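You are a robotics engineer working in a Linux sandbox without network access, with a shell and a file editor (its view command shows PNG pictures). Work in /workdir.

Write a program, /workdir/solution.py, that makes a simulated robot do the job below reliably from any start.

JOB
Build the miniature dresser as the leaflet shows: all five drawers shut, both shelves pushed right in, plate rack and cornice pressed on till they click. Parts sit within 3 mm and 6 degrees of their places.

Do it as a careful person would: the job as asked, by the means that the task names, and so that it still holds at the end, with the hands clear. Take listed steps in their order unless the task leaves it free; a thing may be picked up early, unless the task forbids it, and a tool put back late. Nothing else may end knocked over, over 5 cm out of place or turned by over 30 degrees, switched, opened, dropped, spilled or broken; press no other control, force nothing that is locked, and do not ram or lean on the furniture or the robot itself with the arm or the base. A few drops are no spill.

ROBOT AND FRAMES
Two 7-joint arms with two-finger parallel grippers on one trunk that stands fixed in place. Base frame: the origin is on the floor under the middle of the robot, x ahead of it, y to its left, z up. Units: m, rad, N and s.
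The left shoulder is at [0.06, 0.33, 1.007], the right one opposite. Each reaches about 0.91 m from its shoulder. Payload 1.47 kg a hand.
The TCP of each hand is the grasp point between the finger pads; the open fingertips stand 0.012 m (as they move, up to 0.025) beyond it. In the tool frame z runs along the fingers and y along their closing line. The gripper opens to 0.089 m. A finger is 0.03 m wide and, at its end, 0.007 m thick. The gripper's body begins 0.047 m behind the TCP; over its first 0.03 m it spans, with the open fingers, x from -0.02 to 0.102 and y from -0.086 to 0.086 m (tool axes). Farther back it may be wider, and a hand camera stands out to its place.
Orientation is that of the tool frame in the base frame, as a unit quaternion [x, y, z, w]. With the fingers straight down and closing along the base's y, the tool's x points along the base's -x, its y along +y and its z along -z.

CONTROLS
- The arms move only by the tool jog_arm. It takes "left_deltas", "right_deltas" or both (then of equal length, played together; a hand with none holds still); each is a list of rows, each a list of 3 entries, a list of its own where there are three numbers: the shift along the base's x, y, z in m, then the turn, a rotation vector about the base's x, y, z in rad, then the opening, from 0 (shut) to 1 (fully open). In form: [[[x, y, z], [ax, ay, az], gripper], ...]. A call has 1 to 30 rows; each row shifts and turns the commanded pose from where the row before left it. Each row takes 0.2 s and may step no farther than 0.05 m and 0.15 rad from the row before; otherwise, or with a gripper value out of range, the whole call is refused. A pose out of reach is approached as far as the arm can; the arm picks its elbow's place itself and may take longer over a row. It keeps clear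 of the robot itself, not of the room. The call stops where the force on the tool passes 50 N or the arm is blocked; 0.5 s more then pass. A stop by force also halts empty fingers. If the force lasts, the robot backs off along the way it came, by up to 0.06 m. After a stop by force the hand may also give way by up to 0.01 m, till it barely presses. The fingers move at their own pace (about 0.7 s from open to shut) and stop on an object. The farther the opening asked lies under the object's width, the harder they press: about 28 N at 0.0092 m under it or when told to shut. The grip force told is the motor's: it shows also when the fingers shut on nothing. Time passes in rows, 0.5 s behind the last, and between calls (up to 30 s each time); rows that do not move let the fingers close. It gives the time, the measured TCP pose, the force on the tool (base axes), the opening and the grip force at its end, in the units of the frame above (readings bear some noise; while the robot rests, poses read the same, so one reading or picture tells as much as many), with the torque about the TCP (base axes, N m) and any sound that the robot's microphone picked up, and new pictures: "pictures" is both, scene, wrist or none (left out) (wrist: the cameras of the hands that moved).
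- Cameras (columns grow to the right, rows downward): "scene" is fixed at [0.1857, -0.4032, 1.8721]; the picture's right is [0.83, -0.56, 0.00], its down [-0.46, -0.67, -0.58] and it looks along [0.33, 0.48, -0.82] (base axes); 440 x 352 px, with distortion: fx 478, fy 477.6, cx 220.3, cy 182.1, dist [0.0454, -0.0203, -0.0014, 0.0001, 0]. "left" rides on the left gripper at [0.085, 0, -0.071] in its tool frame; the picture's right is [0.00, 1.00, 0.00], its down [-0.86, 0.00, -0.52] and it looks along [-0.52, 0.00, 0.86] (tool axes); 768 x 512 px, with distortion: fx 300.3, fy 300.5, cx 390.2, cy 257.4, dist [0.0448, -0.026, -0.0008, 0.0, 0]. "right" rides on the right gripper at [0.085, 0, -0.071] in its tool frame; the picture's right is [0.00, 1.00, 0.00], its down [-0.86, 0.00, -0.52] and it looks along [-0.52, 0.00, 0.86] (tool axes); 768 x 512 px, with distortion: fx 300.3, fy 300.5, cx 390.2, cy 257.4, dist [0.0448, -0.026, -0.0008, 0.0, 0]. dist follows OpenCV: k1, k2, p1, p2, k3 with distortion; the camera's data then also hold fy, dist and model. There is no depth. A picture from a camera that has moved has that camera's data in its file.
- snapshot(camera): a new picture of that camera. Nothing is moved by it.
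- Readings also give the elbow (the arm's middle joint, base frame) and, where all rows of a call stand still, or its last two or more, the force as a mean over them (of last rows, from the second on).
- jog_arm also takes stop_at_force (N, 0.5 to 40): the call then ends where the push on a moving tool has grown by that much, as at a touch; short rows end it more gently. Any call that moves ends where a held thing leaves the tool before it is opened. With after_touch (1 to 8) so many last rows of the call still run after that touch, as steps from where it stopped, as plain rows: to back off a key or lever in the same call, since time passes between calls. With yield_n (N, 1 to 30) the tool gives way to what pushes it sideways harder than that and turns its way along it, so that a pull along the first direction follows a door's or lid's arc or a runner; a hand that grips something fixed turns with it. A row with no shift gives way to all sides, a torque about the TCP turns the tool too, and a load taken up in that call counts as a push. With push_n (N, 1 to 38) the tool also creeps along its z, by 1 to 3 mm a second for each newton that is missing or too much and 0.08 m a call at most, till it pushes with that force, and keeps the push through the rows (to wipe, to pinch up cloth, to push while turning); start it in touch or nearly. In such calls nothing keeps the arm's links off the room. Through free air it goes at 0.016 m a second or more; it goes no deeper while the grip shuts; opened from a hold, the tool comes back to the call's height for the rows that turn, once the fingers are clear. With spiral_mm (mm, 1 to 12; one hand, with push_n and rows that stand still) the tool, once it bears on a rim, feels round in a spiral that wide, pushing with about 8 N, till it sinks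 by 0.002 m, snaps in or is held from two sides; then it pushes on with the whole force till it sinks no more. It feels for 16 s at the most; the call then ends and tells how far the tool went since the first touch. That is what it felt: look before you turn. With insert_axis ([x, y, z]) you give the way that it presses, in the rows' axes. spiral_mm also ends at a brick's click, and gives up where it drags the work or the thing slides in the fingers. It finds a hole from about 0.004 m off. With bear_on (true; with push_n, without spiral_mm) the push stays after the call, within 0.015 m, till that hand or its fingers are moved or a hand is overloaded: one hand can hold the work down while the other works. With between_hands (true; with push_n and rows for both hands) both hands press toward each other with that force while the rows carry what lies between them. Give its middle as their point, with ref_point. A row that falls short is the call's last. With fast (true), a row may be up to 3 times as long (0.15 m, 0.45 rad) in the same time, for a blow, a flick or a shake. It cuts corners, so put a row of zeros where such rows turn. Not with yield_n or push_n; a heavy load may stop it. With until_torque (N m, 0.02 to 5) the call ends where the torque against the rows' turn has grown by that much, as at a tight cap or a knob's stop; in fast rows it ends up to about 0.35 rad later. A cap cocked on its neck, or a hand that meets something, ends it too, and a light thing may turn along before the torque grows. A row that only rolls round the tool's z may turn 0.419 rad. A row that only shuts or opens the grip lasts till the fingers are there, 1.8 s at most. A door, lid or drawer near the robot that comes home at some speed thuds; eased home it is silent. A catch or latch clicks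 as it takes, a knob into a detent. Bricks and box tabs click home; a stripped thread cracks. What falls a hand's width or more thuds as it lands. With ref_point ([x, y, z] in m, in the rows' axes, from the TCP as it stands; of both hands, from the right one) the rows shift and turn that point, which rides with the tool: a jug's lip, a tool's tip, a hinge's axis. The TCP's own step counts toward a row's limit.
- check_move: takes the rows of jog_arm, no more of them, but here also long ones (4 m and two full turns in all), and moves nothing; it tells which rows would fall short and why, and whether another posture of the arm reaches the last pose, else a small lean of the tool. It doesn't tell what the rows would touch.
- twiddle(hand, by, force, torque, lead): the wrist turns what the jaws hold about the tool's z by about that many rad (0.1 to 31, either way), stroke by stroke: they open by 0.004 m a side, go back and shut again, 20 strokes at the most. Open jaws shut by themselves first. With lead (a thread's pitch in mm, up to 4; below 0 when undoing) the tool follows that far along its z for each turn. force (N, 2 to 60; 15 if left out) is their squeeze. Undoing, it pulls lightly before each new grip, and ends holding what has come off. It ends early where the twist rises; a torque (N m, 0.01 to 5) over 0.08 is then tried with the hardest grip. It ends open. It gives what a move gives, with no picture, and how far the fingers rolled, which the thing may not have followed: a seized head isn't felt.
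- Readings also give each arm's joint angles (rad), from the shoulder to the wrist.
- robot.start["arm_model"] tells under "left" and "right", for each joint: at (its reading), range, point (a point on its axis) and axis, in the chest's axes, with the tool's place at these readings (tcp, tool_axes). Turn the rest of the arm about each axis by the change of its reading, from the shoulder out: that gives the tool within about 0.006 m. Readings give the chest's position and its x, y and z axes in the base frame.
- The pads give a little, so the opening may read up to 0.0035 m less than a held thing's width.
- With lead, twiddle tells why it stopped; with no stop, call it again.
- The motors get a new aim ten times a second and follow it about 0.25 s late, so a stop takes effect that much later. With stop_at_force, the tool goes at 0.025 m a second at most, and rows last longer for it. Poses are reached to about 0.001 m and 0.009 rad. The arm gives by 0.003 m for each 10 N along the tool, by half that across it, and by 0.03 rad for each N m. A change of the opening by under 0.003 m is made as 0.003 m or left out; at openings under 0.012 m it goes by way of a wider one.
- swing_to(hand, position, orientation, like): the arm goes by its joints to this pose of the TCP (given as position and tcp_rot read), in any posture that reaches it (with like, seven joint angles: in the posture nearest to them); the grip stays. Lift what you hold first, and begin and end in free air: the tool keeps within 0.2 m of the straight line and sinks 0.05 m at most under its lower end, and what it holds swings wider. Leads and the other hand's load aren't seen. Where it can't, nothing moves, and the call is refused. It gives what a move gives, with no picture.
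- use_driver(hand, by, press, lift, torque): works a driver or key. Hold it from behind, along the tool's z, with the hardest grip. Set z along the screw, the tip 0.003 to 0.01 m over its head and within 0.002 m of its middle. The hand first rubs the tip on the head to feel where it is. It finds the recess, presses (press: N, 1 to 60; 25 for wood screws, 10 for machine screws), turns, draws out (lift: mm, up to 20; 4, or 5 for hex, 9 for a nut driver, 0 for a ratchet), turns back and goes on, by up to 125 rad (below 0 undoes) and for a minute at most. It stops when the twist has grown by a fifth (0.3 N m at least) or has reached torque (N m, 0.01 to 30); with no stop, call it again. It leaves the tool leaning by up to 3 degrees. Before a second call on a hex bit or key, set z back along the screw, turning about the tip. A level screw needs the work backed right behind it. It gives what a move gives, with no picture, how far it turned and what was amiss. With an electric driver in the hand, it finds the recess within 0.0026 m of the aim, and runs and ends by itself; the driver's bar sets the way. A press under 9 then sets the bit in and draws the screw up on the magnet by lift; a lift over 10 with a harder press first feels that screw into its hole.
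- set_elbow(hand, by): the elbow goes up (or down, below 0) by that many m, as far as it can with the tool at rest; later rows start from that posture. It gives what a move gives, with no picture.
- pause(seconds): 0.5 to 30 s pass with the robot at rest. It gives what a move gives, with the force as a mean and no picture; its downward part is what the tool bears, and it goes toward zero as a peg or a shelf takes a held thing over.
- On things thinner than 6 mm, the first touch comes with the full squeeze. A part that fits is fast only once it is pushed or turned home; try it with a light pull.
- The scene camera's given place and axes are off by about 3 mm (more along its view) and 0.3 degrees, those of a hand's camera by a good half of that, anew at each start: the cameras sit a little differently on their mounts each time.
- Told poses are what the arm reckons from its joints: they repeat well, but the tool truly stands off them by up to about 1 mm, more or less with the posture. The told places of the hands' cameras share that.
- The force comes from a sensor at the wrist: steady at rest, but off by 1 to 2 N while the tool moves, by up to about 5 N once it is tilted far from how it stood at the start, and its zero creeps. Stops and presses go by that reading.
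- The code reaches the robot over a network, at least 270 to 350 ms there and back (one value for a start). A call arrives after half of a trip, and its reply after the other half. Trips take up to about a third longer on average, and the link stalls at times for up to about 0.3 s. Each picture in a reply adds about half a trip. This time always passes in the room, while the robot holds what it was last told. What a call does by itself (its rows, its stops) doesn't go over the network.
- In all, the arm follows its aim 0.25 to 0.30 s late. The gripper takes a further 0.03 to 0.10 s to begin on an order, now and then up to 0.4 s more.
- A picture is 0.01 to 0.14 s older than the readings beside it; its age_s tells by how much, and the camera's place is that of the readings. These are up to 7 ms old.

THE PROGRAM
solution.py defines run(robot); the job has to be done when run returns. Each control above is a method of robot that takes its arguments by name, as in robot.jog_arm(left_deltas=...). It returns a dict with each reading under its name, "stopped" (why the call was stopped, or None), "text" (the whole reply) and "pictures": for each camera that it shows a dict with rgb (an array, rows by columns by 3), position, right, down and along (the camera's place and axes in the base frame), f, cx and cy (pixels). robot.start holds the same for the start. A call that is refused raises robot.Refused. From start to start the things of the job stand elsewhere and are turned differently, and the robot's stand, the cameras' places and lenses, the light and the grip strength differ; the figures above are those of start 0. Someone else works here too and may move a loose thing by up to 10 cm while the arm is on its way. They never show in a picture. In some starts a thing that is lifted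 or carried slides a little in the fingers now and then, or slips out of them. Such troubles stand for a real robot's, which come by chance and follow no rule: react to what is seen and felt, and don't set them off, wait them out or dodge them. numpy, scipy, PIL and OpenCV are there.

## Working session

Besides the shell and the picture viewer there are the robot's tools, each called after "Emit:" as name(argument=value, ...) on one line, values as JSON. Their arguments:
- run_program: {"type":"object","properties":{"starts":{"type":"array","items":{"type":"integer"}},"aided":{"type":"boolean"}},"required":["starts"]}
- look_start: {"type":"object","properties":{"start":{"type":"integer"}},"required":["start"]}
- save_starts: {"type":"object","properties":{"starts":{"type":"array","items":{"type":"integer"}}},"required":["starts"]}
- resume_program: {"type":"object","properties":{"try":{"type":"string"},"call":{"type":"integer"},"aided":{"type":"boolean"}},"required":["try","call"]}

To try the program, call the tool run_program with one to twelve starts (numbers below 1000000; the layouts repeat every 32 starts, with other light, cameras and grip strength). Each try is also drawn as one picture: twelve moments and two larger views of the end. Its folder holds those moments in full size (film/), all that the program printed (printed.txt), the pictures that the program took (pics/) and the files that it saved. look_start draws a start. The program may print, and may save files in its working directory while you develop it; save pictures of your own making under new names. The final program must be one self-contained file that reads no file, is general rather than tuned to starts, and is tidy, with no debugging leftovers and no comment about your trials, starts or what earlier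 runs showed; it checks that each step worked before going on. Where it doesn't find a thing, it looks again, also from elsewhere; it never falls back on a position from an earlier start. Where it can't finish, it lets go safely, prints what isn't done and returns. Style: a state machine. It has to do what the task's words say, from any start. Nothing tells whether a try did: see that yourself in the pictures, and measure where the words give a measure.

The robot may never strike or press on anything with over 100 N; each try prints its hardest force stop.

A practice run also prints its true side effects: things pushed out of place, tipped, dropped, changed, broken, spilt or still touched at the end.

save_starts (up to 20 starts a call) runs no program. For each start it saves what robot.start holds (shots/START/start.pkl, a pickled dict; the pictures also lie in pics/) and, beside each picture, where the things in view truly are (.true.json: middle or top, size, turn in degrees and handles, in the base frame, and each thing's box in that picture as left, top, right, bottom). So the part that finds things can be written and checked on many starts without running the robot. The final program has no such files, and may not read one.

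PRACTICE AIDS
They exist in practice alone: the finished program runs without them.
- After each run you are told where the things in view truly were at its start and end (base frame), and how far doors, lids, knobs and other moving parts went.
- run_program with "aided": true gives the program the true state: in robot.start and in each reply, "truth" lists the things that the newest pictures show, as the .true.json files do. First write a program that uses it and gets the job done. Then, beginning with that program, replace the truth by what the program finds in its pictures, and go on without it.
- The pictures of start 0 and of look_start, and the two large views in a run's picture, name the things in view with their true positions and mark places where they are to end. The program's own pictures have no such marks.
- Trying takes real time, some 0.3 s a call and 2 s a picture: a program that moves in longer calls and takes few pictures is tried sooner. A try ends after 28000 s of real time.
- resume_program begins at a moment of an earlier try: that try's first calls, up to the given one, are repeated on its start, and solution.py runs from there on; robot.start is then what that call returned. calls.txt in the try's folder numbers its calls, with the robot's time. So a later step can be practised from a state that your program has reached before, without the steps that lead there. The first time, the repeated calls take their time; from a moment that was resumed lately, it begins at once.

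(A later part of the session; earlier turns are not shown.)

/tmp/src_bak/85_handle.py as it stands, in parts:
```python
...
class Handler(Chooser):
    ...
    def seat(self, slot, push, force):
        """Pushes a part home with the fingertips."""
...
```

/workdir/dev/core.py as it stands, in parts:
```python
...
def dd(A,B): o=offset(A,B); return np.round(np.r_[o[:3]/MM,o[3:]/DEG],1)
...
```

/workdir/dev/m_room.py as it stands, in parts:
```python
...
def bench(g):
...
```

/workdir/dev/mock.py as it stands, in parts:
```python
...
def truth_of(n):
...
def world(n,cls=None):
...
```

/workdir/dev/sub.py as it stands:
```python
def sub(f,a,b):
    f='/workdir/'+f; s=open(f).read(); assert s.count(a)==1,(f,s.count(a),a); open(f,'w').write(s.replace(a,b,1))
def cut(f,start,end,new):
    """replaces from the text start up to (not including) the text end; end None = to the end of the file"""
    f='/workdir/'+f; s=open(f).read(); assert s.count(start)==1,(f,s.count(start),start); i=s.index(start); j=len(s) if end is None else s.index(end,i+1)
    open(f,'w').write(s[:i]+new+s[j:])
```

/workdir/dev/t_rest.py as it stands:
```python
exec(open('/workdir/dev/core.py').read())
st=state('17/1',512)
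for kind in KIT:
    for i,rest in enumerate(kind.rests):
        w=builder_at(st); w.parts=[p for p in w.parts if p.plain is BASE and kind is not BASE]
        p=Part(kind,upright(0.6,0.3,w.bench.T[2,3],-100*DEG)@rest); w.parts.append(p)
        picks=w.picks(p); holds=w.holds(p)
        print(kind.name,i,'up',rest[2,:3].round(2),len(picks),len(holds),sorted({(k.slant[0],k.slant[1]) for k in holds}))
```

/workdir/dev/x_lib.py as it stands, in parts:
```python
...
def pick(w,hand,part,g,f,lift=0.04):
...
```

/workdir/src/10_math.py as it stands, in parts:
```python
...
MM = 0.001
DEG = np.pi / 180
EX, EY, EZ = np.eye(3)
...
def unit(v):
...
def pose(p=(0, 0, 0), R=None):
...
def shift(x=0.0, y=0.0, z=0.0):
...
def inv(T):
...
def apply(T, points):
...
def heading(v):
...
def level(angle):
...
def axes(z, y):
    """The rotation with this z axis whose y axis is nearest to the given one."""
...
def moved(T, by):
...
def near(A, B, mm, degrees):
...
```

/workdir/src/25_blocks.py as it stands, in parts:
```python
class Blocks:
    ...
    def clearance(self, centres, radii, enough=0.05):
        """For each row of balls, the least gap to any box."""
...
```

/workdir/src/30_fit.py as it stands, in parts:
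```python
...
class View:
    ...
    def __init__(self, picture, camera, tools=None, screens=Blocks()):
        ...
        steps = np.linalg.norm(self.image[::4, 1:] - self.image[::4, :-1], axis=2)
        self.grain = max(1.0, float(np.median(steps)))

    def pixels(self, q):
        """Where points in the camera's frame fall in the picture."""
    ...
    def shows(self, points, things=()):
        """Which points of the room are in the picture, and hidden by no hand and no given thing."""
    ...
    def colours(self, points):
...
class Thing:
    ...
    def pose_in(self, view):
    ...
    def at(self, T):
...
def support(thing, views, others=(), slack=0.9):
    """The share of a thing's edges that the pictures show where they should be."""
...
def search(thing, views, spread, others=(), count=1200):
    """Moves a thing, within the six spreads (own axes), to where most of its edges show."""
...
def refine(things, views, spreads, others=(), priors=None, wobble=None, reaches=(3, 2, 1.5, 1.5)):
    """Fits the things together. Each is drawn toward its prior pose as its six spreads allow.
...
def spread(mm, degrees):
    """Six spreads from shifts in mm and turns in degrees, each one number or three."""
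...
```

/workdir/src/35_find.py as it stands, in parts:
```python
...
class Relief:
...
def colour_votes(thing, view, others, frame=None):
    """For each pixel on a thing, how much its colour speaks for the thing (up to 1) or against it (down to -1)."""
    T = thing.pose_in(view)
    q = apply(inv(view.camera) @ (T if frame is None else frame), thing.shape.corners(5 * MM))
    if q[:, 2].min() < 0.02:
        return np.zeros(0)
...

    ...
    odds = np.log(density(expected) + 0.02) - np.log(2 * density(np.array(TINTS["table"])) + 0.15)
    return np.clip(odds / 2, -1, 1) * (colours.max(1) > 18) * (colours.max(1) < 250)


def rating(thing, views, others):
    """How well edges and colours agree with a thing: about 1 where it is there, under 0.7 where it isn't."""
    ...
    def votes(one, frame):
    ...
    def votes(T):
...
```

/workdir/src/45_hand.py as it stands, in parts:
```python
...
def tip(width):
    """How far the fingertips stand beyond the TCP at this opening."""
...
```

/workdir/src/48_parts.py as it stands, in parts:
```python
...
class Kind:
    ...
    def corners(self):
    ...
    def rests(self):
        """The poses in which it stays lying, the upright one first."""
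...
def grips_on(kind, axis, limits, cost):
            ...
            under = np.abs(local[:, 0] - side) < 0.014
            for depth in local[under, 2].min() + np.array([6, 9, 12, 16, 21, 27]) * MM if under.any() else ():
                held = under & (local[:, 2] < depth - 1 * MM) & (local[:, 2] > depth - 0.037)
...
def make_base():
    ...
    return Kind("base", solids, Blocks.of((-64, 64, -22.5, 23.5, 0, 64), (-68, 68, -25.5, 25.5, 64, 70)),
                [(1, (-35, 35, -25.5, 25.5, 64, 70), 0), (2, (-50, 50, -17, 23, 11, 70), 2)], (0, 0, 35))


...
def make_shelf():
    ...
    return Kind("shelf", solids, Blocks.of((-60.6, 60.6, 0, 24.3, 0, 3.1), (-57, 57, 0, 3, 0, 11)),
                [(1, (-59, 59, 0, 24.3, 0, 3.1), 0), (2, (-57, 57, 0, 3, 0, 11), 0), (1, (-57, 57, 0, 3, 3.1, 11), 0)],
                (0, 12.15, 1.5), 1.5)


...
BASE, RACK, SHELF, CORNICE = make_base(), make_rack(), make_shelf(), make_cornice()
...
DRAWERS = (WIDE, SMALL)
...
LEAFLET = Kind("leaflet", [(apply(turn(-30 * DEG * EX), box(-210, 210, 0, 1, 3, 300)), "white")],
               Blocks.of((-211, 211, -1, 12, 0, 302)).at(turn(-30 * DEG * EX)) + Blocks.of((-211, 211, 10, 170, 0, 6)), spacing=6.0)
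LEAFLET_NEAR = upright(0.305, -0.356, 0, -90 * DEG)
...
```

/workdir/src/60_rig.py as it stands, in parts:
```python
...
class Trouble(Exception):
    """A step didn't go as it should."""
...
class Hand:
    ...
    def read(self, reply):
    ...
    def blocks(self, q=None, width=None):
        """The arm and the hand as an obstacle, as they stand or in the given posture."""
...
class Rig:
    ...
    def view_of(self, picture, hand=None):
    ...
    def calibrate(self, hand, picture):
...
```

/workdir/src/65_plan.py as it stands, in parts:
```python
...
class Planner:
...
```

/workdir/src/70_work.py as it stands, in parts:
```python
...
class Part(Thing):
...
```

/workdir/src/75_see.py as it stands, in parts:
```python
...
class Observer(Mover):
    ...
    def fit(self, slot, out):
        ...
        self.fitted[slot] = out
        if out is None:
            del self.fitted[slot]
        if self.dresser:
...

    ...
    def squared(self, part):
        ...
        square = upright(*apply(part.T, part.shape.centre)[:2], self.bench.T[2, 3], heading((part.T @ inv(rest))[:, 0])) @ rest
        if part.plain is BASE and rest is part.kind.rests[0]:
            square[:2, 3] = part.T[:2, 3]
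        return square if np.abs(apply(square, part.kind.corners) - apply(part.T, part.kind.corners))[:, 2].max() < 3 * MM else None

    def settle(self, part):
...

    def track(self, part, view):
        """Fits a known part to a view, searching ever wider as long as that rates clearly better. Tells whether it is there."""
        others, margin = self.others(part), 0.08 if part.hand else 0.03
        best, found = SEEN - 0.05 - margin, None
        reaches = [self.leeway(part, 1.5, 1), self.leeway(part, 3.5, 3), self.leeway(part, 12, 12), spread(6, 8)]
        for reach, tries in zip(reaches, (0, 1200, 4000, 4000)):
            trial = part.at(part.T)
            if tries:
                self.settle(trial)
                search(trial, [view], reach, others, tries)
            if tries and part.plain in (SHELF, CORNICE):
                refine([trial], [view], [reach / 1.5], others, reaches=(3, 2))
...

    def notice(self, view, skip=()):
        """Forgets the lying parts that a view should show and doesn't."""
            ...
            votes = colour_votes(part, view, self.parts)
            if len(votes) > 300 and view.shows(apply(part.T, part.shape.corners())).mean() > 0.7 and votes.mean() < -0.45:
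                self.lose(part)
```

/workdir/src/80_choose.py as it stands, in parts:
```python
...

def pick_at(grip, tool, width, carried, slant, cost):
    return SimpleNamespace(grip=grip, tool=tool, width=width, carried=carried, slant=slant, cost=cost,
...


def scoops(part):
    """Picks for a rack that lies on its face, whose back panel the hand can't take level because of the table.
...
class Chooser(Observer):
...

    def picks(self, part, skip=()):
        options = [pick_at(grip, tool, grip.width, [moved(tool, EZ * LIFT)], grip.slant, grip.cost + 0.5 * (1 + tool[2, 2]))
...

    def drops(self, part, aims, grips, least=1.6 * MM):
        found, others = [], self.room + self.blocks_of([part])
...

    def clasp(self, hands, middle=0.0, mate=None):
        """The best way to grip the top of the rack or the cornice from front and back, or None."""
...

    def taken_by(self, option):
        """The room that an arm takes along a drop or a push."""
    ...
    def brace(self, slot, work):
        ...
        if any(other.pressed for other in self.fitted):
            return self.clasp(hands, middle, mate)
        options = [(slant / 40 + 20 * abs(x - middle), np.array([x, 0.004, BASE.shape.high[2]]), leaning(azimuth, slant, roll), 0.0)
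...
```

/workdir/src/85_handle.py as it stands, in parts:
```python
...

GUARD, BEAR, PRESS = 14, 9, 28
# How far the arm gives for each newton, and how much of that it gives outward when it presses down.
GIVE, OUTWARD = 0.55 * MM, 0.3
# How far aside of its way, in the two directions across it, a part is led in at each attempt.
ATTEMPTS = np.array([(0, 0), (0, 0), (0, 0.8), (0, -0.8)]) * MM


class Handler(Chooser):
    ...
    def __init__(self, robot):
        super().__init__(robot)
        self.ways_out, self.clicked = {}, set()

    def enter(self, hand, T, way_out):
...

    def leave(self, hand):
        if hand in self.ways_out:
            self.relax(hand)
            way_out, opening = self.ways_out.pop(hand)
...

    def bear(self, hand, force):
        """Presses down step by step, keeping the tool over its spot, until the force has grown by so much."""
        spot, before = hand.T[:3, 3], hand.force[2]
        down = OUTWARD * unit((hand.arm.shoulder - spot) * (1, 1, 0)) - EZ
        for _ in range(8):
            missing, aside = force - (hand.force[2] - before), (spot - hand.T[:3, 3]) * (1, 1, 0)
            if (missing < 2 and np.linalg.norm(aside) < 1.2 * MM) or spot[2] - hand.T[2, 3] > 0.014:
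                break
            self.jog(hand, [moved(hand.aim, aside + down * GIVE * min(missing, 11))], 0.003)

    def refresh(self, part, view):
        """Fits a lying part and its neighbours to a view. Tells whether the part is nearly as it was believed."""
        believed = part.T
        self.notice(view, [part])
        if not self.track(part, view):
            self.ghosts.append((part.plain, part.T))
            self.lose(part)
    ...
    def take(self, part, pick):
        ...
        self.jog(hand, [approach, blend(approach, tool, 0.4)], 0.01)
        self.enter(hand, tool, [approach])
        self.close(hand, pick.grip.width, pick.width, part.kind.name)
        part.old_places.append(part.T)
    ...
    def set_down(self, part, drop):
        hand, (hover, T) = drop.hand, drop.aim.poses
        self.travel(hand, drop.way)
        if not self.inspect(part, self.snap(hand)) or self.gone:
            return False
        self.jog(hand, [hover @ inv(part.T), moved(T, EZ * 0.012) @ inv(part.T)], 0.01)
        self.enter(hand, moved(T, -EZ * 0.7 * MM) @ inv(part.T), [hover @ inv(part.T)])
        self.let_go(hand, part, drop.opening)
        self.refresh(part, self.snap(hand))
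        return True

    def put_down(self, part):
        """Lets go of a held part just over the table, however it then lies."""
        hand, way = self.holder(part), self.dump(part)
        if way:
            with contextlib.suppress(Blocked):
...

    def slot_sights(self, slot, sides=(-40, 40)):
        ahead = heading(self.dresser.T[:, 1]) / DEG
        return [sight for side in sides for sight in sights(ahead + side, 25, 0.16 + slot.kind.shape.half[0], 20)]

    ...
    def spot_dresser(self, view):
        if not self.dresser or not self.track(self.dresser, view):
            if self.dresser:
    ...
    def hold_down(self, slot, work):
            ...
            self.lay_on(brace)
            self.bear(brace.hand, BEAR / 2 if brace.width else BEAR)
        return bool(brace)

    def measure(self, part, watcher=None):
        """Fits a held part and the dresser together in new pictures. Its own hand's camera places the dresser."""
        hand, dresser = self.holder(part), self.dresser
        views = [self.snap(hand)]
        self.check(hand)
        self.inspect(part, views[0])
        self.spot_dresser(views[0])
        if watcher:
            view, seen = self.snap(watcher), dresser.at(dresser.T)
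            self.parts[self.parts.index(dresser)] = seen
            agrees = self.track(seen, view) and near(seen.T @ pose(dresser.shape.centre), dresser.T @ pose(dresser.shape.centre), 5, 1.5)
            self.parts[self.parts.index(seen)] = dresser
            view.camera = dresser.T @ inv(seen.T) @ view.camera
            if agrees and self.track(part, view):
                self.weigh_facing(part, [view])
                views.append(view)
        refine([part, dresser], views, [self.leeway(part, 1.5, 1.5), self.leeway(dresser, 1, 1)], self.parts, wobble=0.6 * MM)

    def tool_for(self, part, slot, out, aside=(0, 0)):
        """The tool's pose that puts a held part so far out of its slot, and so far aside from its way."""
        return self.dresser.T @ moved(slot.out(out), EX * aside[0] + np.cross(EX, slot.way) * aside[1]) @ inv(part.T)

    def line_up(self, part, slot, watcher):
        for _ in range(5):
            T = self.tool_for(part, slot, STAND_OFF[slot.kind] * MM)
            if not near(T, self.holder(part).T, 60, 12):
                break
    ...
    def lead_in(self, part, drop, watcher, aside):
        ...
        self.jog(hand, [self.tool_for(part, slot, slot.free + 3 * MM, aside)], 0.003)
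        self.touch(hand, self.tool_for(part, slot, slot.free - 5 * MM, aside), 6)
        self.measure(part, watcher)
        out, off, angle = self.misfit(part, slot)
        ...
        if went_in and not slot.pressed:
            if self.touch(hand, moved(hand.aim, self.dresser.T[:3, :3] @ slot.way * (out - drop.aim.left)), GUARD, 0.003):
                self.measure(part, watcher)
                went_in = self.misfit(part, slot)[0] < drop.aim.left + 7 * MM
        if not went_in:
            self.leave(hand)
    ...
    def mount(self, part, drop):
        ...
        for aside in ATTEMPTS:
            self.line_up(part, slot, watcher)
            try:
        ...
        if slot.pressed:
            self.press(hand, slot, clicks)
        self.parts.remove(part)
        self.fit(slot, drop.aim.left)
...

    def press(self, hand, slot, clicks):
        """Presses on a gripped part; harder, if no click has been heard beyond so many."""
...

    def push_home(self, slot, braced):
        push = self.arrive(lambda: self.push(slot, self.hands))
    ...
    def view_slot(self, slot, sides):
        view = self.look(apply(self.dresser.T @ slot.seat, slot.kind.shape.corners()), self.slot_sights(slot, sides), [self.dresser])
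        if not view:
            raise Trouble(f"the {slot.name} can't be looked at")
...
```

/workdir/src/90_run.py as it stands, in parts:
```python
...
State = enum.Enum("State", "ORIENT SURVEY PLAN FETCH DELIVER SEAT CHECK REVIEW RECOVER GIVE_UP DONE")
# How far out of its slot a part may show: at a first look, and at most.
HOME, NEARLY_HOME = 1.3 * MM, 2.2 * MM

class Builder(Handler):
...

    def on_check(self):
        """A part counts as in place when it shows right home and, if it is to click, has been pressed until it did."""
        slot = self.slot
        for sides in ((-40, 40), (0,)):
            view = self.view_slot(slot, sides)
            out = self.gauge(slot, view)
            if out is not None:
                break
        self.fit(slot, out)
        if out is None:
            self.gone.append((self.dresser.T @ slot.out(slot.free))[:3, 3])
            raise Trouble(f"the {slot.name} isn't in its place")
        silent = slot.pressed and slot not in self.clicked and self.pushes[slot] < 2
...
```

```bash
cd /workdir; cp -r src /tmp/src_017; cat > /tmp/e.py <<'EOF'
exec(open('/workdir/dev/sub.py').read())
# washed-out colours
sub('src/30_fit.py','''        self.grain = max(1.0, float(np.median(steps)))
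''','''        self.grain = max(1.0, float(np.median(steps)))
        self.white = np.percentile(self.image[::2, ::2], 99.9, axis=(0, 1))
''')
sub('src/35_find.py','''    """For each pixel on a thing, how much its colour speaks for the thing (up to 1) or against it (down to -1)."""''',
'''    """For each pixel on a thing, how much its colour speaks for the thing (up to 1) or against it (down to -1).

    Strong light washes the parts out to white, and the darker table only to a light blue.
    """''')
sub('src/35_find.py','''    return np.clip(odds / 2, -1, 1) * (colours.max(1) > 18) * (colours.max(1) < 250)
''','''    washed = (colours > 0.9 * view.white).any(1) & (tints[:, 0] > 0.15)
    return np.clip(odds / 2, np.where(washed, 0.4, -1), 1) * (colours.max(1) > 18)
''')
# notice, level dresser
sub('src/75_see.py','''            if len(votes) > 300 and view.shows(apply(part.T, part.shape.corners())).mean() > 0.7 and votes.mean() < -0.45:
                self.lose(part)''','''            in_sight = len(votes) > 300 and view.shows(apply(part.T, part.shape.corners())).mean() > 0.7
            if in_sight and votes.mean() < -0.45 and support(part, [view], self.parts, 2.0) < 0.35:
                self.lose(part)''')
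sub('src/75_see.py','''        if part.plain is BASE and rest is part.kind.rests[0]:
            square[:2, 3] = part.T[:2, 3]
        return square if np.abs(apply(square, part.kind.corners) - apply(part.T, part.kind.corners))[:, 2].max() < 3 * MM else None
''','''        standing = part.plain is BASE and rest is part.kind.rests[0]
        if standing:
            square[:2, 3] = part.T[:2, 3]
        off = np.abs(apply(square, part.kind.corners) - apply(part.T, part.kind.corners))[:, 2].max()
        return square if off < (9 if standing else 3) * MM else None
''')
sub('src/75_see.py','''    def track(self, part, view):
        """Fits a known part to a view, searching ever wider as long as that rates clearly better. Tells whether it is there."""''',
'''    def track(self, part, view, may_tilt=True):
        """Fits a known part to a view, searching ever wider as long as that rates clearly better. Tells whether it is there."""''')
sub('src/75_see.py','''self.leeway(part, 12, 12), spread(6, 8)]
        for reach, tries in zip(reaches, (0, 1200, 4000, 4000)):
            trial = part.at(part.T)
            if tries:
                self.settle(trial)
                search(trial, [view], reach, others, tries)
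''','''self.leeway(part, 12, 12)] + [spread(6, 8)] * may_tilt
        for reach, tries in zip(reaches, (0, 1200, 4000, 4000)):
            trial = part.at(part.T)
            if tries or part.plain is BASE:
                self.settle(trial)
            if tries:
                search(trial, [view], reach, others, tries)
''')
sub('src/75_see.py','''    def notice(self, view, skip=()):''','''    def tie(self, view, part):
        """Moves a view's camera, which may be off by a few mm, so that it shows a part where that is believed.

        Tells whether it then does.
        """
        seen, others = part.at(part.T), self.others(part)
        search(seen, [view], spread(4, 0.3), others, 2000)
        refine([seen], [view], [spread(3, 0.3)], others)
        shown = rating(seen, [view], others) > SEEN
        if shown:
            view.camera = part.pose_in(view) @ inv(seen.pose_in(view)) @ view.camera
        return shown

    def notice(self, view, skip=()):''')
# handling
sub('src/85_handle.py','''# How far aside of its way, in the two directions across it, a part is led in at each attempt.
ATTEMPTS = np.array([(0, 0), (0, 0), (0, 0.8), (0, -0.8)]) * MM
''','''# How far aside of its way a part is led in at each attempt. A drawer also goes in a little high, to clear the rail under it.
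ATTEMPTS, OVER_RAIL = np.array([0, 0, 0.8, -0.8]) * MM, 1.1 * MM
''')
sub('src/85_handle.py','''        self.ways_out, self.clicked = {}, set()
''','''        self.ways_out, self.bearing, self.clicked = {}, {}, set()
''')
sub('src/85_handle.py','''    def leave(self, hand):
        if hand in self.ways_out:''','''    def leave(self, hand):
        self.bearing.pop(hand, None)
        if hand in self.ways_out:''')
cut('src/85_handle.py','    def bear(self','    def refresh(','''    def bear(self, hand, force):
        """Presses down step by step, keeping the tool over its spot, until it reads this force or something clicks."""
        spot, clicks = hand.T[:3, 3], self.rig.clicks
        down = OUTWARD * unit((hand.arm.shoulder - spot) * (1, 1, 0)) - EZ
        for _ in range(8):
            missing, aside = force - hand.force[2], (spot - hand.T[:3, 3]) * (1, 1, 0)
            if (missing < 2 and np.linalg.norm(aside) < 1.2 * MM) or spot[2] - hand.T[2, 3] > 0.014 or self.rig.clicks > clicks:
                break
            self.jog(hand, [moved(hand.aim, aside + down * GIVE * min(missing, 11))], 0.003)

    def keep_down(self):
        """Has a hand that holds the dresser bear on it; any stop of the other hand takes its push off."""
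        for hand, force in self.bearing.items():
            self.bear(hand, force)

''')
sub('src/85_handle.py','''        if not self.dresser or not self.track(self.dresser, view):''','''        if not self.dresser or not self.track(self.dresser, view, may_tilt=False):''')
sub('src/85_handle.py','''            self.bear(brace.hand, BEAR / 2 if brace.width else BEAR)
''','''            self.bearing[brace.hand] = brace.hand.force[2] + (BEAR / 2 if brace.width else BEAR)
            self.keep_down()
''')
cut('src/85_handle.py','    def measure(self','    def line_up(','''    def measure(self, part, watcher=None):
        """Fits a held part and the dresser together in new pictures.

        A part that is pressed on hides the dresser from its own hand's camera, and a shelf is half hidden from the watcher's.
        So the watcher's view is tied to the other by the one that both show well.
        """
        hand, dresser = self.holder(part), self.dresser
        views = [self.snap(hand)]
        self.check(hand)
        self.inspect(part, views[0])
        view = watcher and self.snap(watcher)
        if view and part.kind in (RACK, CORNICE) and self.tie(view, part):
            self.spot_dresser(view)
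            views.append(view)
        else:
            self.spot_dresser(views[0])
            if view and self.tie(view, dresser) and self.track(part, view):
                views.append(view)
        self.weigh_facing(part, views[1:])
        refine([part, dresser], views, [self.leeway(part, 1.5, 1.5), self.leeway(dresser, 1, 1)], self.parts, wobble=0.6 * MM)

    def tool_for(self, part, slot, out, aside=0.0):
        """The tool's pose that puts a held part so far out of its slot, and so far over or behind its way."""
        return self.dresser.T @ moved(slot.out(out), np.cross(EX, slot.way) * aside) @ inv(part.T)

''')
sub('src/85_handle.py','''        self.touch(hand, self.tool_for(part, slot, slot.free - 5 * MM, aside), 6)
''','''        self.touch(hand, self.tool_for(part, slot, slot.free - 5 * MM, aside), 10 if self.bearing else 6)
        self.keep_down()
''')
sub('src/85_handle.py','''GUARD, 0.003):
                self.measure(part, watcher)
''','''GUARD, 0.003):
                self.keep_down()
                self.measure(part, watcher)
''')
cut('src/85_handle.py','''        self.travel(hand, drop.way)
        self.measure(part)
''','''            self.line_up(part, slot, watcher)''','''        self.travel(hand, drop.way)
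        drop.way = self.planner(hand, skip=[part]).best(drop.tools, hand.q) or drop.way
        watcher = helper if slot.pressed and self.watch(helper, part, drop) else None
        self.measure(part, watcher)
        if self.gone or not near(self.tool_for(part, slot, STAND_OFF[slot.kind] * MM), drop.tools[1], 8, 5):
            return False
        if not slot.pressed and self.hold_down(slot, drop):
            watcher = helper if slot.kind is SHELF else None
        elif not slot.pressed and self.watch(helper, part, drop):
            watcher = helper
        clicks = self.rig.clicks
        for aside in ATTEMPTS + OVER_RAIL * (part.kind in DRAWERS):
''')
sub('src/85_handle.py','''            self.press(hand, slot, clicks)
        self.parts.remove''','''            self.press(hand, slot, PRESS, clicks)
        self.parts.remove''')
cut('src/85_handle.py','    def press(self','    def push_home(','''    def press(self, hand, slot, force, clicks):
        """Presses a part on until there have been more than so many clicks, with this force at most."""
        if self.rig.clicks == clicks:
            self.bear(hand, hand.force[2] + force)
        if self.rig.clicks > clicks:
            self.clicked.add(slot)

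    def press_again(self, slot):
        """Presses with the fingertips on top, where they can't slide down as a grip may."""
        touch = self.arrive(lambda: self.on_top(self.hands, gripping=False))
        if not touch:
            raise Trouble(f"the {slot.name} can't be reached for a press")
        clicks = self.rig.clicks
        self.lay_on(touch)
        self.press(touch.hand, slot, FIRM_PRESS, clicks)
        self.leave(touch.hand)

''')
sub('src/85_handle.py','GUARD, BEAR, PRESS = 14, 9, 28','GUARD, BEAR, PRESS, FIRM_PRESS = 14, 9, 26, 35')
sub('src/85_handle.py','''    def slot_sights(self, slot, sides=(-40, 40)):
        ahead = heading(self.dresser.T[:, 1]) / DEG
        return [sight for side in sides for sight in sights(ahead + side, 25, 0.16 + slot.kind.shape.half[0], 20)]''',
'''    def slot_sights(self, slot, sides=(-40, 40), slope=25):
        ahead = heading(self.dresser.T[:, 1]) / DEG
        return [sight for side in sides for sight in sights(ahead + side, slope, 0.16 + slot.kind.shape.half[0], 20)]''')
sub('src/85_handle.py','''        view = self.look(apply(self.dresser.T @ slot.seat, slot.kind.shape.corners()), self.slot_sights(slot, sides), [self.dresser])
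''','''        """A picture of a slot; of the cornice a level one, as it hides its seam from above."""
        ways = self.slot_sights(slot, sides, 0 if slot.kind is CORNICE else 25)
        view = self.look(apply(self.dresser.T @ slot.seat, slot.kind.shape.corners()), ways, [self.dresser])
''')
cut('src/80_choose.py','    def clasp(self','    def taken_by(','''    def on_top(self, hands, middle=0.0, mate=None, gripping=True):
        """The best way to grip the top of the rack or the cornice from front and back, or to set the fingertips on it; or None."""
        top = max(self.fitted, key=lambda slot: slot.seat[2, 3] + slot.kind.shape.high[2])
        bounds, depth = top.kind.shape, 0.012 * gripping
        width = 2 * bounds.half[1] if gripping else None
        spot = apply(top.out(self.fitted[top]), (0, bounds.centre[1] * gripping, bounds.high[2] - depth))
        options = [(slant / 40 + 30 * abs(x - middle), spot + EX * x, leaning(azimuth, slant, roll), width + WIDER[2] if width else 0.018)
                   for azimuth in (0, 180) for slant in (0, 15, 30, 45) for roll in (0, 180)
                   for x in ((-0.04, -0.02, 0, 0.02, 0.04) if gripping else (0,))]
        touch = self.best_touch(hands, options, -EZ, depth, mate)
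        return touch and changed(touch, width=width)

''')
sub('src/80_choose.py','return self.clasp(hands, middle, mate)','return self.on_top(hands, middle, mate)')
cut('src/90_run.py','    def on_check(self','''        if out is None:
            self.gone''','''    def on_check(self):
        """A part counts as in place when it shows right home. One that is to click must have done so, or withstood firm presses."""
        slot = self.slot
        for sides in ((-40, 40), (0,)):
            view = self.view_slot(slot, sides)
            out = self.gauge(slot, view)
            if out is not None:
                break
        if slot in self.clicked and (out is None or out < LATCHED or self.pushes[slot] > 1):
            out = 0.0
        self.fit(slot, out)
''')
sub('src/90_run.py','''# How far out of its slot a part may show: at a first look, and at most.
HOME, NEARLY_HOME = 1.3 * MM, 2.2 * MM''','''# How far out of its slot a part may show: at a first look, at most, and once it has clicked.
HOME, NEARLY_HOME, LATCHED = 1.3 * MM, 2.2 * MM, 3.5 * MM''')
sub('src/48_parts.py','np.array([6, 9, 12, 16, 21, 27])','np.array([5.3, 9, 12, 16, 21, 27])')
sub('src/48_parts.py','''(1, (-57, 57, 0, 3, 3.1, 11), 0)],
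''','''(1, (-57, 57, 0, 3, 3.1, 11), 0.5),
                 (2, (-59, 59, 12, 24.3, 0, 3.1), 0.5)],
''')
EOF
python3 /tmp/e.py && OMP_NUM_THREADS=1 python3 dev/t_rest.py; cat dev/t_leaf.py dev/mock.py
```

```text
base 0 up [0. 0. 1.] 688 864 [(1, 51)]
base 1 up [0.   1.   0.05] 0 0 []
base 2 up [1.   0.   0.06] 20 20 [(1, 51)]
base 3 up [-1.    0.    0.06] 409 794 [(1, 51)]
base 4 up [ 0.   -1.    0.03] 0 0 []
base 5 up [ 0.  0. -1.] 0 0 []
plate rack 0 up [0. 0. 1.] 1915 2276 [(0, 6), (1, 3), (1, 28)]
plate rack 1 up [0. 1. 0.] 926 912 [(1, 3)]
plate rack 2 up [ 0. -1.  0.] 593 612 [(0, 6)]
plate rack 3 up [ 0.  0. -1.] 1225 1785 [(0, 6), (1, 3), (1, 28)]
cornice 0 up [0. 0. 1.] 405 456 [(1, 34)]
cornice 1 up [0.   0.72 0.69] 18 20 [(2, 19)]
cornice 2 up [ 0.  0. -1.] 52 52 [(1, 34)]
cornice 3 up [ 0. -1.  0.] 378 409 [(2, 19)]
shelf 0 up [0. 0. 1.] 37 37 [(1, 3)]
shelf 1 up [0. 1. 0.] 373 427 [(2, 3)]
shelf 2 up [ 0.   -0.35 -0.94] 0 0 []
wide drawer 0 up [0. 0. 1.] 466 485 [(0, 58), (1, 42)]
wide drawer 1 up [-1.  0.  0.] 681 674 [(1, 42), (2, 26)]
wide drawer 2 up [1. 0. 0.] 681 674 [(1, 42), (2, 26)]
wide drawer 3 up [ 0.  0. -1.] 466 485 [(0, 58), (1, 42)]
wide drawer 4 up [ 0. -1.  0.] 785 792 [(0, 58), (2, 26)]
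wide drawer 5 up [ 0.    0.87 -0.49] 771 712 [(0, 58), (2, 26)]
small drawer 0 up [0. 0. 1.] 198 197 [(0, 37), (1, 42)]
small drawer 1 up [-1.  0.  0.] 548 538 [(1, 42), (2, 16)]
small drawer 2 up [1. 0. 0.] 548 538 [(1, 42), (2, 16)]
small drawer 3 up [ 0.  0. -1.] 198 197 [(0, 37), (1, 42)]
small drawer 4 up [ 0. -1.  0.] 805 796 [(0, 37), (2, 16)]
exec(open('/workdir/dev/core.py').read())
ims=[]
for run,n in [a.split(':') for a in sys.argv[1:]]:
    v,parts,st=load_view(run,n); st=load_view(run,max(int(n),8))[2]
    print(run,n,dd(st['bench']@LEAFLET_NEAR,st['leaflet']),[(t['centre'],t['yaw']) for t in st['truth'] if 'leaflet' in t['name']],apply(st['leaflet'],LEAFLET.shape.centre))
    ims.append(overlay(v,[Part(LEAFLET,st['leaflet'])],(506,340),full=True,gamma=0.8))
sheet(ims,3)
exec(open('/workdir/dev/core.py').read())
import os
KN={'dresser base':BASE,'wide dresser drawer':WIDE,'small dresser drawer':SMALL,'plate rack':RACK,'dresser shelf':SHELF,'dresser cornice':CORNICE}
class Fake:
    def __init__(s,n): s.start=pickle.load(open(f'/workdir/shots/{int(n)%32}/start.pkl','rb'))
def truth_of(n):
    T={}
    for f in glob.glob(f'/workdir/shots/{n}/**/*.true.json',recursive=True):
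        d=json.load(open(f)); d=d['things'] if isinstance(d,dict) else d
        for t in d: T[(t['name'],tuple(t['centre']))]=t
    return list(T.values())
def true_pose(t):
    k=KN[t['name']]; T=upright(*t['centre'],t['yaw']*DEG)
    if t['tilt']>45: T=T@turn(EX*(90 if t['tilt']>80 else -t['tilt'])*DEG)
    return T@pose(-k.shape.centre)
def world(n,cls=None):
    r=Fake(n); w=(cls or Chooser)(r); f=f'/workdir/dev/bench_{n}.pkl'
    if os.path.exists(f): b=pickle.load(open(f,'rb'))
    else: w.find_table(r.start['pictures']); b=w.bench.T; b=upright(round((b[0,3]-.48)/.05)*.05+.48,round((b[1,3]-.56)/.05)*.05+.56,.73,0); pickle.dump(b,open(f,'wb'))
    f=f'/workdir/dev/found_{n}.pkl'
    w.furnish(b,pickle.load(open(f,'rb'))['leaflet'] if os.path.exists(f) else b@LEAFLET_NEAR)
    w.parts=[Part(KN[t['name']],true_pose(t)) for t in truth_of(n) if t['name'] in KN]
    for p in w.parts: w.settle(p) if p.kind is not RACK else 0
    return w
def tell(m):
    if not m: return 'NONE'
    p,d=m.pick,m.drop
    s='%s c%.1f pick%s g%s o%.0f'%(p.hand.name[0],m.cost,np.round(np.array(p.slant,float),2).tolist(),(p.grip.T[:3,3]*1000).round().tolist(),p.opening*1000)
    if m.meeting: s+=' -> %s %s g%s at %s c%.1f'%(d.hand.name[0],np.round(np.array(d.grip.slant,float),2).tolist(),(d.grip.T[:3,3]*1000).round().tolist(),m.meeting.giving.tools[0][:3,3].round(2),m.meeting.cost)
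    return s+' left %.0f o%.0f'%(getattr(d.aim,'left',0)*1000,d.opening*1000)
if __name__=='__main__':
    only=[KN[k] for k in KN if len(sys.argv)>2 and sys.argv[2] in k]
    for n in eval(sys.argv[1]):
        w=world(n); site=w.site(); bl=w.blockers(ZONE.at(site))
        print(n,len(w.parts),'site',site[:2,3].round(3),round(heading(site[:,0])/DEG),[p.kind.name for p in bl],flush=True)
        for p in bl:
            t=time.time(); H=w.holds(p); m=next(filter(None,(w.direct(p,H,[a]) for a in w.spot_aims(p,site))),None)
            print('   aside',p.kind.name,tell(m),'%.0fs'%(time.time()-t))
            if m: p.T=m.drop.aim.poses[-1]
        if not only or BASE in only:
            t=time.time(); print('   base',tell(w.direct(w.dresser,w.holds(w.dresser),[w.table_aim(site)])),'%.0fs'%(time.time()-t))
        w.dresser.T=site
        for slot in SLOTS:
            p=min((p for p in w.parts if p.kind is slot.kind),key=lambda p:gap(p.T,site)[0],default=None)
            if p is None: print('   no',slot.name); continue
            if not only or slot.kind in only:
                t=time.time(); H=w.holds(p); t1=time.time(); A=w.slot_aims(slot); m=w.direct(p,H,A) or w.relayed(p,H,A)
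                p.T=site@slot.out(m.drop.aim.left if m else 0); pu=w.push(p,slot,0); d=m.drop; br=not slot.pressed and w.brace(d)
                print('  ',slot.name,len(H),tell(m),'push',pu and (pu.hand.name[0],round(float(pu.cost),1)),'brace',br and (round(float(br.cost),1),(inv(site)@br.tools[-1])[:3,2].round(1).tolist(),round((inv(site)@br.tools[-1])[0,3]*1000)),'%.0f+%.0fs'%(t1-t,time.time()-t1),flush=True)
            w.parts.remove(p); w.set_filled(w.filled+[slot])
```

```bash
cd /workdir; cat > /tmp/e.py <<'EOF'
exec(open('/workdir/dev/sub.py').read())
cut('src/80_choose.py','def pick_at(','def scoops(','''def pick_at(grip, tool, width, carried, slant, cost, sink=0.0):
    """A pick: the fingers close on such a width at the tool's pose, or lower by sink, and then go through the carried poses."""
    return SimpleNamespace(grip=grip, tool=tool, width=width, carried=carried, slant=slant, cost=cost, sink=sink,
                           tools=[tool @ shift(z=-BACK), tool, *carried])


def grazes(part):
    """Picks for a shelf that lies upside down. Its back edge is so low that the fingers close with their tips on the table."""
    if part.kind is not SHELF or part.T[2, 2] > -0.85:
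        return
    across, corners = unit(np.cross(EZ, part.T[:3, 0])), apply(part.T, SHELF.corners)
    reach = (corners - corners.mean(0)) @ across
    width, spot = np.ptp(reach), corners.mean(0) + across * (reach.min() + reach.max()) / 2
    spot[2] = corners[:, 2].min() + tip(width)
    for along, side in itertools.product(np.arange(-3, 4) * 0.012, (1, -1)):
        tool = pose(spot + part.T[:3, 0] * along, axes(-EZ, across * side))
        grip = SimpleNamespace(T=inv(part.T) @ tool, width=width, slant=(1, round(width / MM), 0, side), cost=20 * abs(along))
        yield pick_at(grip, moved(tool, EZ * 3 * MM), width, [moved(tool, EZ * LIFT)], grip.slant, grip.cost, 3.3 * MM)


''')
cut('src/80_choose.py','    def picks(self','    def drops(','''    def escape(self, part):
        """The shortest level shift that brings a part out from under the leaflet, without its meeting anything; else none."""
        leaflet, (centres, radii) = LEAFLET.blocks.at(self.leaflet.T), part.kind.balls
        others = self.fixtures + self.blocks_of([part])

        def room(obstacles, shifts):
            return obstacles.clearance(apply(part.T, centres) + np.array(shifts)[:, None], radii).min()
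        least = min(3 * MM, room(others, [EZ * 2 * MM]) - 0.5 * MM)
        for length, azimuth in itertools.product(np.arange(0, 0.11, 0.01), np.arange(0, 360, 30) * DEG):
            by = level(azimuth) * length
            if room(leaflet, by + np.outer(np.arange(1, 7) * 0.02, EZ)) > 5 * MM and room(others, np.linspace(0, by, 8) + EZ * 2 * MM) > least:
                return by
        return np.zeros(3)

    def picks(self, part, skip=()):
        options = [pick_at(grip, tool, grip.width, [moved(tool, EZ * LIFT)], grip.slant, grip.cost + 0.5 * (1 + tool[2, 2]))
                   for grip in part.kind.grips for tool in [part.T @ grip.T] if tool[2, 2] < 0.1]
        options, by = [*options, *scoops(part), *grazes(part)], self.escape(part)
        if by.any():
            options = [pick_at(o.grip, o.tool, o.width, [moved(T, by + EZ * MM) for T in (o.tool, *o.carried)], o.slant, o.cost, o.sink)
                       for o in options]
        options = with_room(options, self.room + self.blocks_of([part, *skip]), part.kind.blocks.at(part.T))
        return [changed(option, cost=option.cost + 1.5 * part.failed_grips.count(option.slant)) for option in options]

''')
sub('src/85_handle.py','''        self.enter(hand, tool, [approach])
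''','''        self.enter(hand, moved(tool, -EZ * pick.sink), [approach])
''')
sub('src/48_parts.py','''[(1, (-35, 35, -25.5, 25.5, 64, 70), 0), (2, (-50, 50, -17, 23, 11, 70), 2)], (0, 0, 35))''',
'''[(1, (-35, 35, -25.5, 25.5, 64, 70), 0), (1, (-35, 35, -22.5, 23.5, 11, 14), 3),
                 (2, (-64, -60, -22, 23, 0, 70), 3), (2, (60, 64, -22, 23, 0, 70), 3)], (0, 0, 35))''')
EOF
python3 /tmp/e.py && OMP_NUM_THREADS=1 python3 dev/t_rest.py | grep "base\|shelf"; cat > /tmp/c.py <<'EOF'
exec(open('/workdir/dev/mock.py').read().split("if __name__")[0])
for n in range(32):
    w=world(n); o=[]
    for p in w.parts:
        by=w.escape(p)
        if by.any(): o.append((p.kind.name,by.round(3).tolist()))
    if o: print(n,o)
for n in (17,22):
    w=world(n); print(n,w.bench.T[:3,3])
    for p in w.parts:
        H=w.holds(p); print('  ',p.kind.name,(p.T@pose(p.shape.centre))[:3,3].round(3),round(heading(p.T[:,0])/DEG),len(w.picks(p)),len(H),len(w.holds(p,w.others(p))) if not H else '')
EOF
OMP_NUM_THREADS=1 python3 /tmp/c.py
```

```text
base 0 up [0. 0. 1.] 688 864 [(1, 51)]
base 1 up [0.   1.   0.05] 869 1090 [(2, 70)]
base 2 up [1.   0.   0.06] 1603 1708 [(1, 46), (1, 51), (2, 70)]
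base 3 up [-1.    0.    0.06] 1707 1934 [(1, 46), (1, 51), (2, 70)]
base 4 up [ 0.   -1.    0.03] 866 1154 [(2, 70)]
base 5 up [ 0.  0. -1.] 601 729 [(1, 46)]
shelf 0 up [0. 0. 1.] 37 37 [(1, 3)]
shelf 1 up [0. 1. 0.] 373 427 [(2, 3)]
shelf 2 up [ 0.   -0.35 -0.94] 14 14 [(1, 27)]
8 [('plate rack', [0.005, -0.009, 0.0])]
11 [('plate rack', [-0.0, -0.05, 0.0])]
17 [('small drawer', [0.009, 0.005, 0.0])]
22 [('small drawer', [0.01, 0.017, 0.0])]
17 [0.53 0.56 0.73]
   base [0.696 0.14  0.765] 12 840 828 
   small drawer [0.852 0.442 0.738] 48 11 0 0
   small drawer [0.746 0.365 0.738] -114 173 133 
   small drawer [0.712 0.241 0.738] -130 164 122 
   wide drawer [0.635 0.404 0.743] 98 489 426 
   wide drawer [0.597 0.27  0.743] 103 532 622 
   shelf [ 0.651 -0.065  0.748] -90 152 237 
   shelf [ 0.697 -0.066  0.748] -91 156 162 
   plate rack [ 0.826 -0.119  0.747] 29 711 322 
   cornice [ 0.594 -0.098  0.739] -82 529 821 
22 [0.48 0.51 0.73]
   base [0.647 0.04  0.765] 11 829 1070 
   small drawer [0.81  0.38  0.738] 83 0 0 0
   small drawer [0.618 0.26  0.738] -107 200 204 
   small drawer [0.723 0.146 0.738] 88 139 139 
   wide drawer [0.631 0.378 0.743] -117 421 398 
   wide drawer [0.621 0.137 0.743] 21 397 495 
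   shelf [ 0.601 -0.115  0.748] -90 141 221 
   shelf [ 0.659 -0.115  0.748] -90 144 176 
   plate rack [ 0.784 -0.187  0.747] 10 439 316 
   cornice [0.529 0.017 0.739] -79 205 346 
```

```bash
cd /workdir; ls shots/17/pics shots/22/pics; python3 - <<'EOF'
import cv2,glob,numpy as np
ims=[]
for n in (17,22):
    s=cv2.imread(glob.glob(f'/workdir/shots/{n}/pics/*scene.png')[0]); l=cv2.imread(glob.glob(f'/workdir/shots/{n}/pics/*left.png')[0])[::-1,::-1]
    ims.append(np.hstack([cv2.resize(s,(640,512),interpolation=cv2.INTER_CUBIC),l]))
cv2.imwrite('/workdir/dev/v/a.png',np.vstack(ims))
EOF
python3 - <<'EOF'
exec(open('/workdir/dev/mock.py').read().split("if __name__")[0])
o=[]
for n in range(32):
    t=[t for t in truth_of(n) if 'leaflet' in t['name']]; b=pickle.load(open(f'/workdir/dev/bench_{n}.pkl','rb'))
    o.append((n,)+(tuple(((np.array(t[0]['centre'])-apply(b@LEAFLET_NEAR,LEAFLET.shape.centre))*1000).round().astype(int).tolist()[:2])+(t[0]['yaw'],) if t else ()))
print(o)
EOF
```

```text
shots/17/pics:
000_left.json
000_left.png
000_left.true.json
000_right.json
000_right.png
000_right.true.json
000_scene.json
000_scene.png
000_scene.true.json

shots/22/pics:
000_left.json
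000_left.png
000_left.true.json
000_right.json
000_right.png
000_right.true.json
000_scene.json
000_scene.png
000_scene.true.json
[(0,), (1,), (2,), (3,), (4,), (5,), (6,), (7,), (8,), (9,), (10,), (11,), (12,), (13,), (14,), (15,), (16,), (17,), (18,), (19,), (20,), (21,), (22,), (23,), (24,), (25,), (26,), (27,), (28,), (29,), (30,), (31,)]
```

View /workdir/dev/v/a.png

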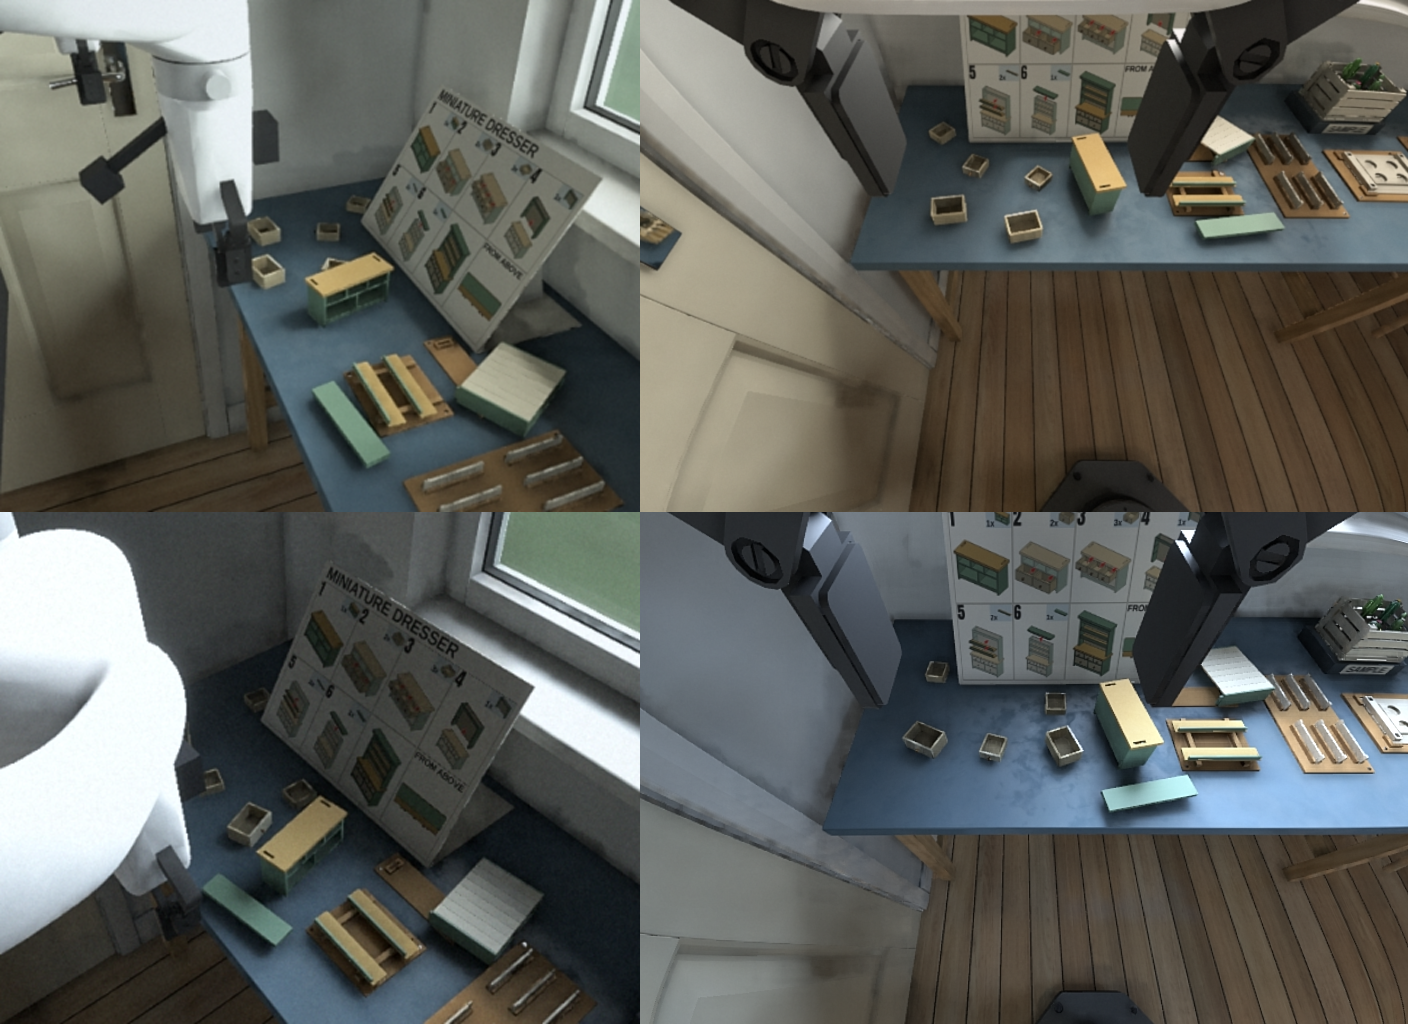

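```bash
cd /workdir; cat > dev/mkleaf.py <<'EOF'
exec(open('/workdir/dev/mock.py').read().split("if __name__")[0])
for n in eval(sys.argv[1]):
    w=world(n); P=w.rig.robot.start['pictures']
    for h in w.hands: w.rig.calibrate(h,P[h.name])
    views=[w.rig.view_of(P[h.name],h) for h in w.hands]+[w.rig.view_of(P['scene'])]
    old=w.leaflet.T; L=Part(LEAFLET,w.bench.T@LEAFLET_NEAR)
    search(L,views,spread((45,35,0),(0,0,7)),w.parts,8000); refine([L],views,[spread((5,5,0),(0,0,1))],w.parts,wobble=2*MM,reaches=(4,3,2,2))
    print(n,dd(w.bench.T@LEAFLET_NEAR,L.T)[[0,1,5]],round(support(L,views,w.parts,1.5),2),dd(w.bench.T@LEAFLET_NEAR,old)[[0,1,5]] if os.path.exists(f'/workdir/dev/found_{n}.pkl') else '')
    pickle.dump(L.T,open(f'/workdir/dev/leaf_{n}.pkl','wb'))
EOF
(OMP_NUM_THREADS=1 python3 dev/mkleaf.py "range(0,16)" > /tmp/a.txt &  OMP_NUM_THREADS=1 python3 dev/mkleaf.py "range(16,32)" > /tmp/b.txt; wait); cat /tmp/a.txt /tmp/b.txt | tr '\n' ';' | sed 's/  */ /g'
```

```text
0 [2. 4.1 2.1] 0.78 ;1 [24.5 0. -0.4] 0.65 [23.9 1.7 0. ];2 [-28.8 -11.6 -1.1] 0.59 ;3 [ 12.3 -12.4 0.5] 0.65 [8. 1.1 0.2];4 [31.1 -7.4 0.2] 0.82 [28.5 -8.2 0.1];5 [-27.2 -32. -7.5] 0.7 [-27.7 -33.7 -8. ];6 [11. 1.3 -1.9] 0.83 ;7 [ 13.4 -14.2 2.4] 0.53 ;8 [ 17.4 -14.6 2. ] 0.82 ;9 [-1.5 -6.2 0.7] 0.74 ;10 [ 20. -37.6 4.5] 0.74 ;11 [ 28.4 -20.3 1.8] 0.79 [19.6 -7.9 1.3];12 [ 5.2 -13.1 -0.3] 0.64 ;13 [44. -2.6 -1.8] 0.6 [48.2 -5.3 -1. ];14 [11.1 -5.5 -0.4] 0.72 ;15 [25.9 -8.3 -0.4] 0.62 ;16 [ 47.7 -10.7 -0.5] 0.77 ;17 [ 32.3 -15. -0.1] 0.62 ;18 [16. -8.2 1.5] 0.77 ;19 [-12.2 10.8 -0.3] 0.71 ;20 [ 42.1 -10. 0.9] 0.71 ;21 [-21.5 3.3 -1.6] 0.8 ;22 [ 30.8 -10.8 0.5] 0.81 ;23 [ -8.8 -10.8 3.9] 0.79 [-10.1 -2. 3.5];24 [-21.6 -15.9 -3. ] 0.85 ;25 [24.8 2.7 0.1] 0.67 ;26 [ 23.2 -30.2 3.7] 0.67 ;27 [24.5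 -2.6 -0.1] 0.51 ;28 [19.6 -9. -0.6] 0.73 [16.3 -6.7 -0.8];29 [-18. -24.7 1.7] 0.62 ;30 [21.8 2.8 0.8] 0.69 [22.5 1.7 0.7];31 [26.7 -2.6 0.2] 0.65 [21.3 2.2 0.1];
```

```bash
cd /workdir; python3 - <<'EOF'
exec(open('/workdir/dev/sub.py').read())
sub('dev/mock.py',"else b@LEAFLET_NEAR)","else pickle.load(open(f'/workdir/dev/leaf_{n}.pkl','rb')))")
EOF
cat > /tmp/c.py <<'EOF'
exec(open('/workdir/dev/mock.py').read().split("if __name__")[0])
for n in range(32):
    w=world(n); o=[]
    for p in w.parts:
        by=w.escape(p)
        if by.any(): o.append((p.kind.name,by.round(3).tolist()))
        if p.kind in DRAWERS and p.T[0,3]-w.bench.T[0,3]>0.24 or p.kind is RACK:
            H=w.holds(p)
            if len(H)<60: o.append((p.kind.name,(p.T@pose(p.shape.centre))[:2,3].round(2).tolist(),len(w.picks(p)),len(H),round(float(min([h.cost for h in H],default=99)),1)))
    if o: print(n,o)
EOF
OMP_NUM_THREADS=1 python3 /tmp/c.py
```

```text
8 [('plate rack', [-0.0, -0.02, 0.0])]
10 [('small drawer', [0.79, 0.4], 7, 5, 3.9)]
11 [('plate rack', [-0.0, -0.05, 0.0]), ('plate rack', [0.83, -0.07], 119, 56, 3.7)]
13 [('plate rack', [0.78, 0.04], 47, 47, 4.5)]
17 [('small drawer', [0.85, 0.44], 41, 0, 99.0), ('plate rack', [-0.009, -0.005, 0.0])]
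22 [('small drawer', [0.81, 0.38], 23, 16, 2.3)]
```

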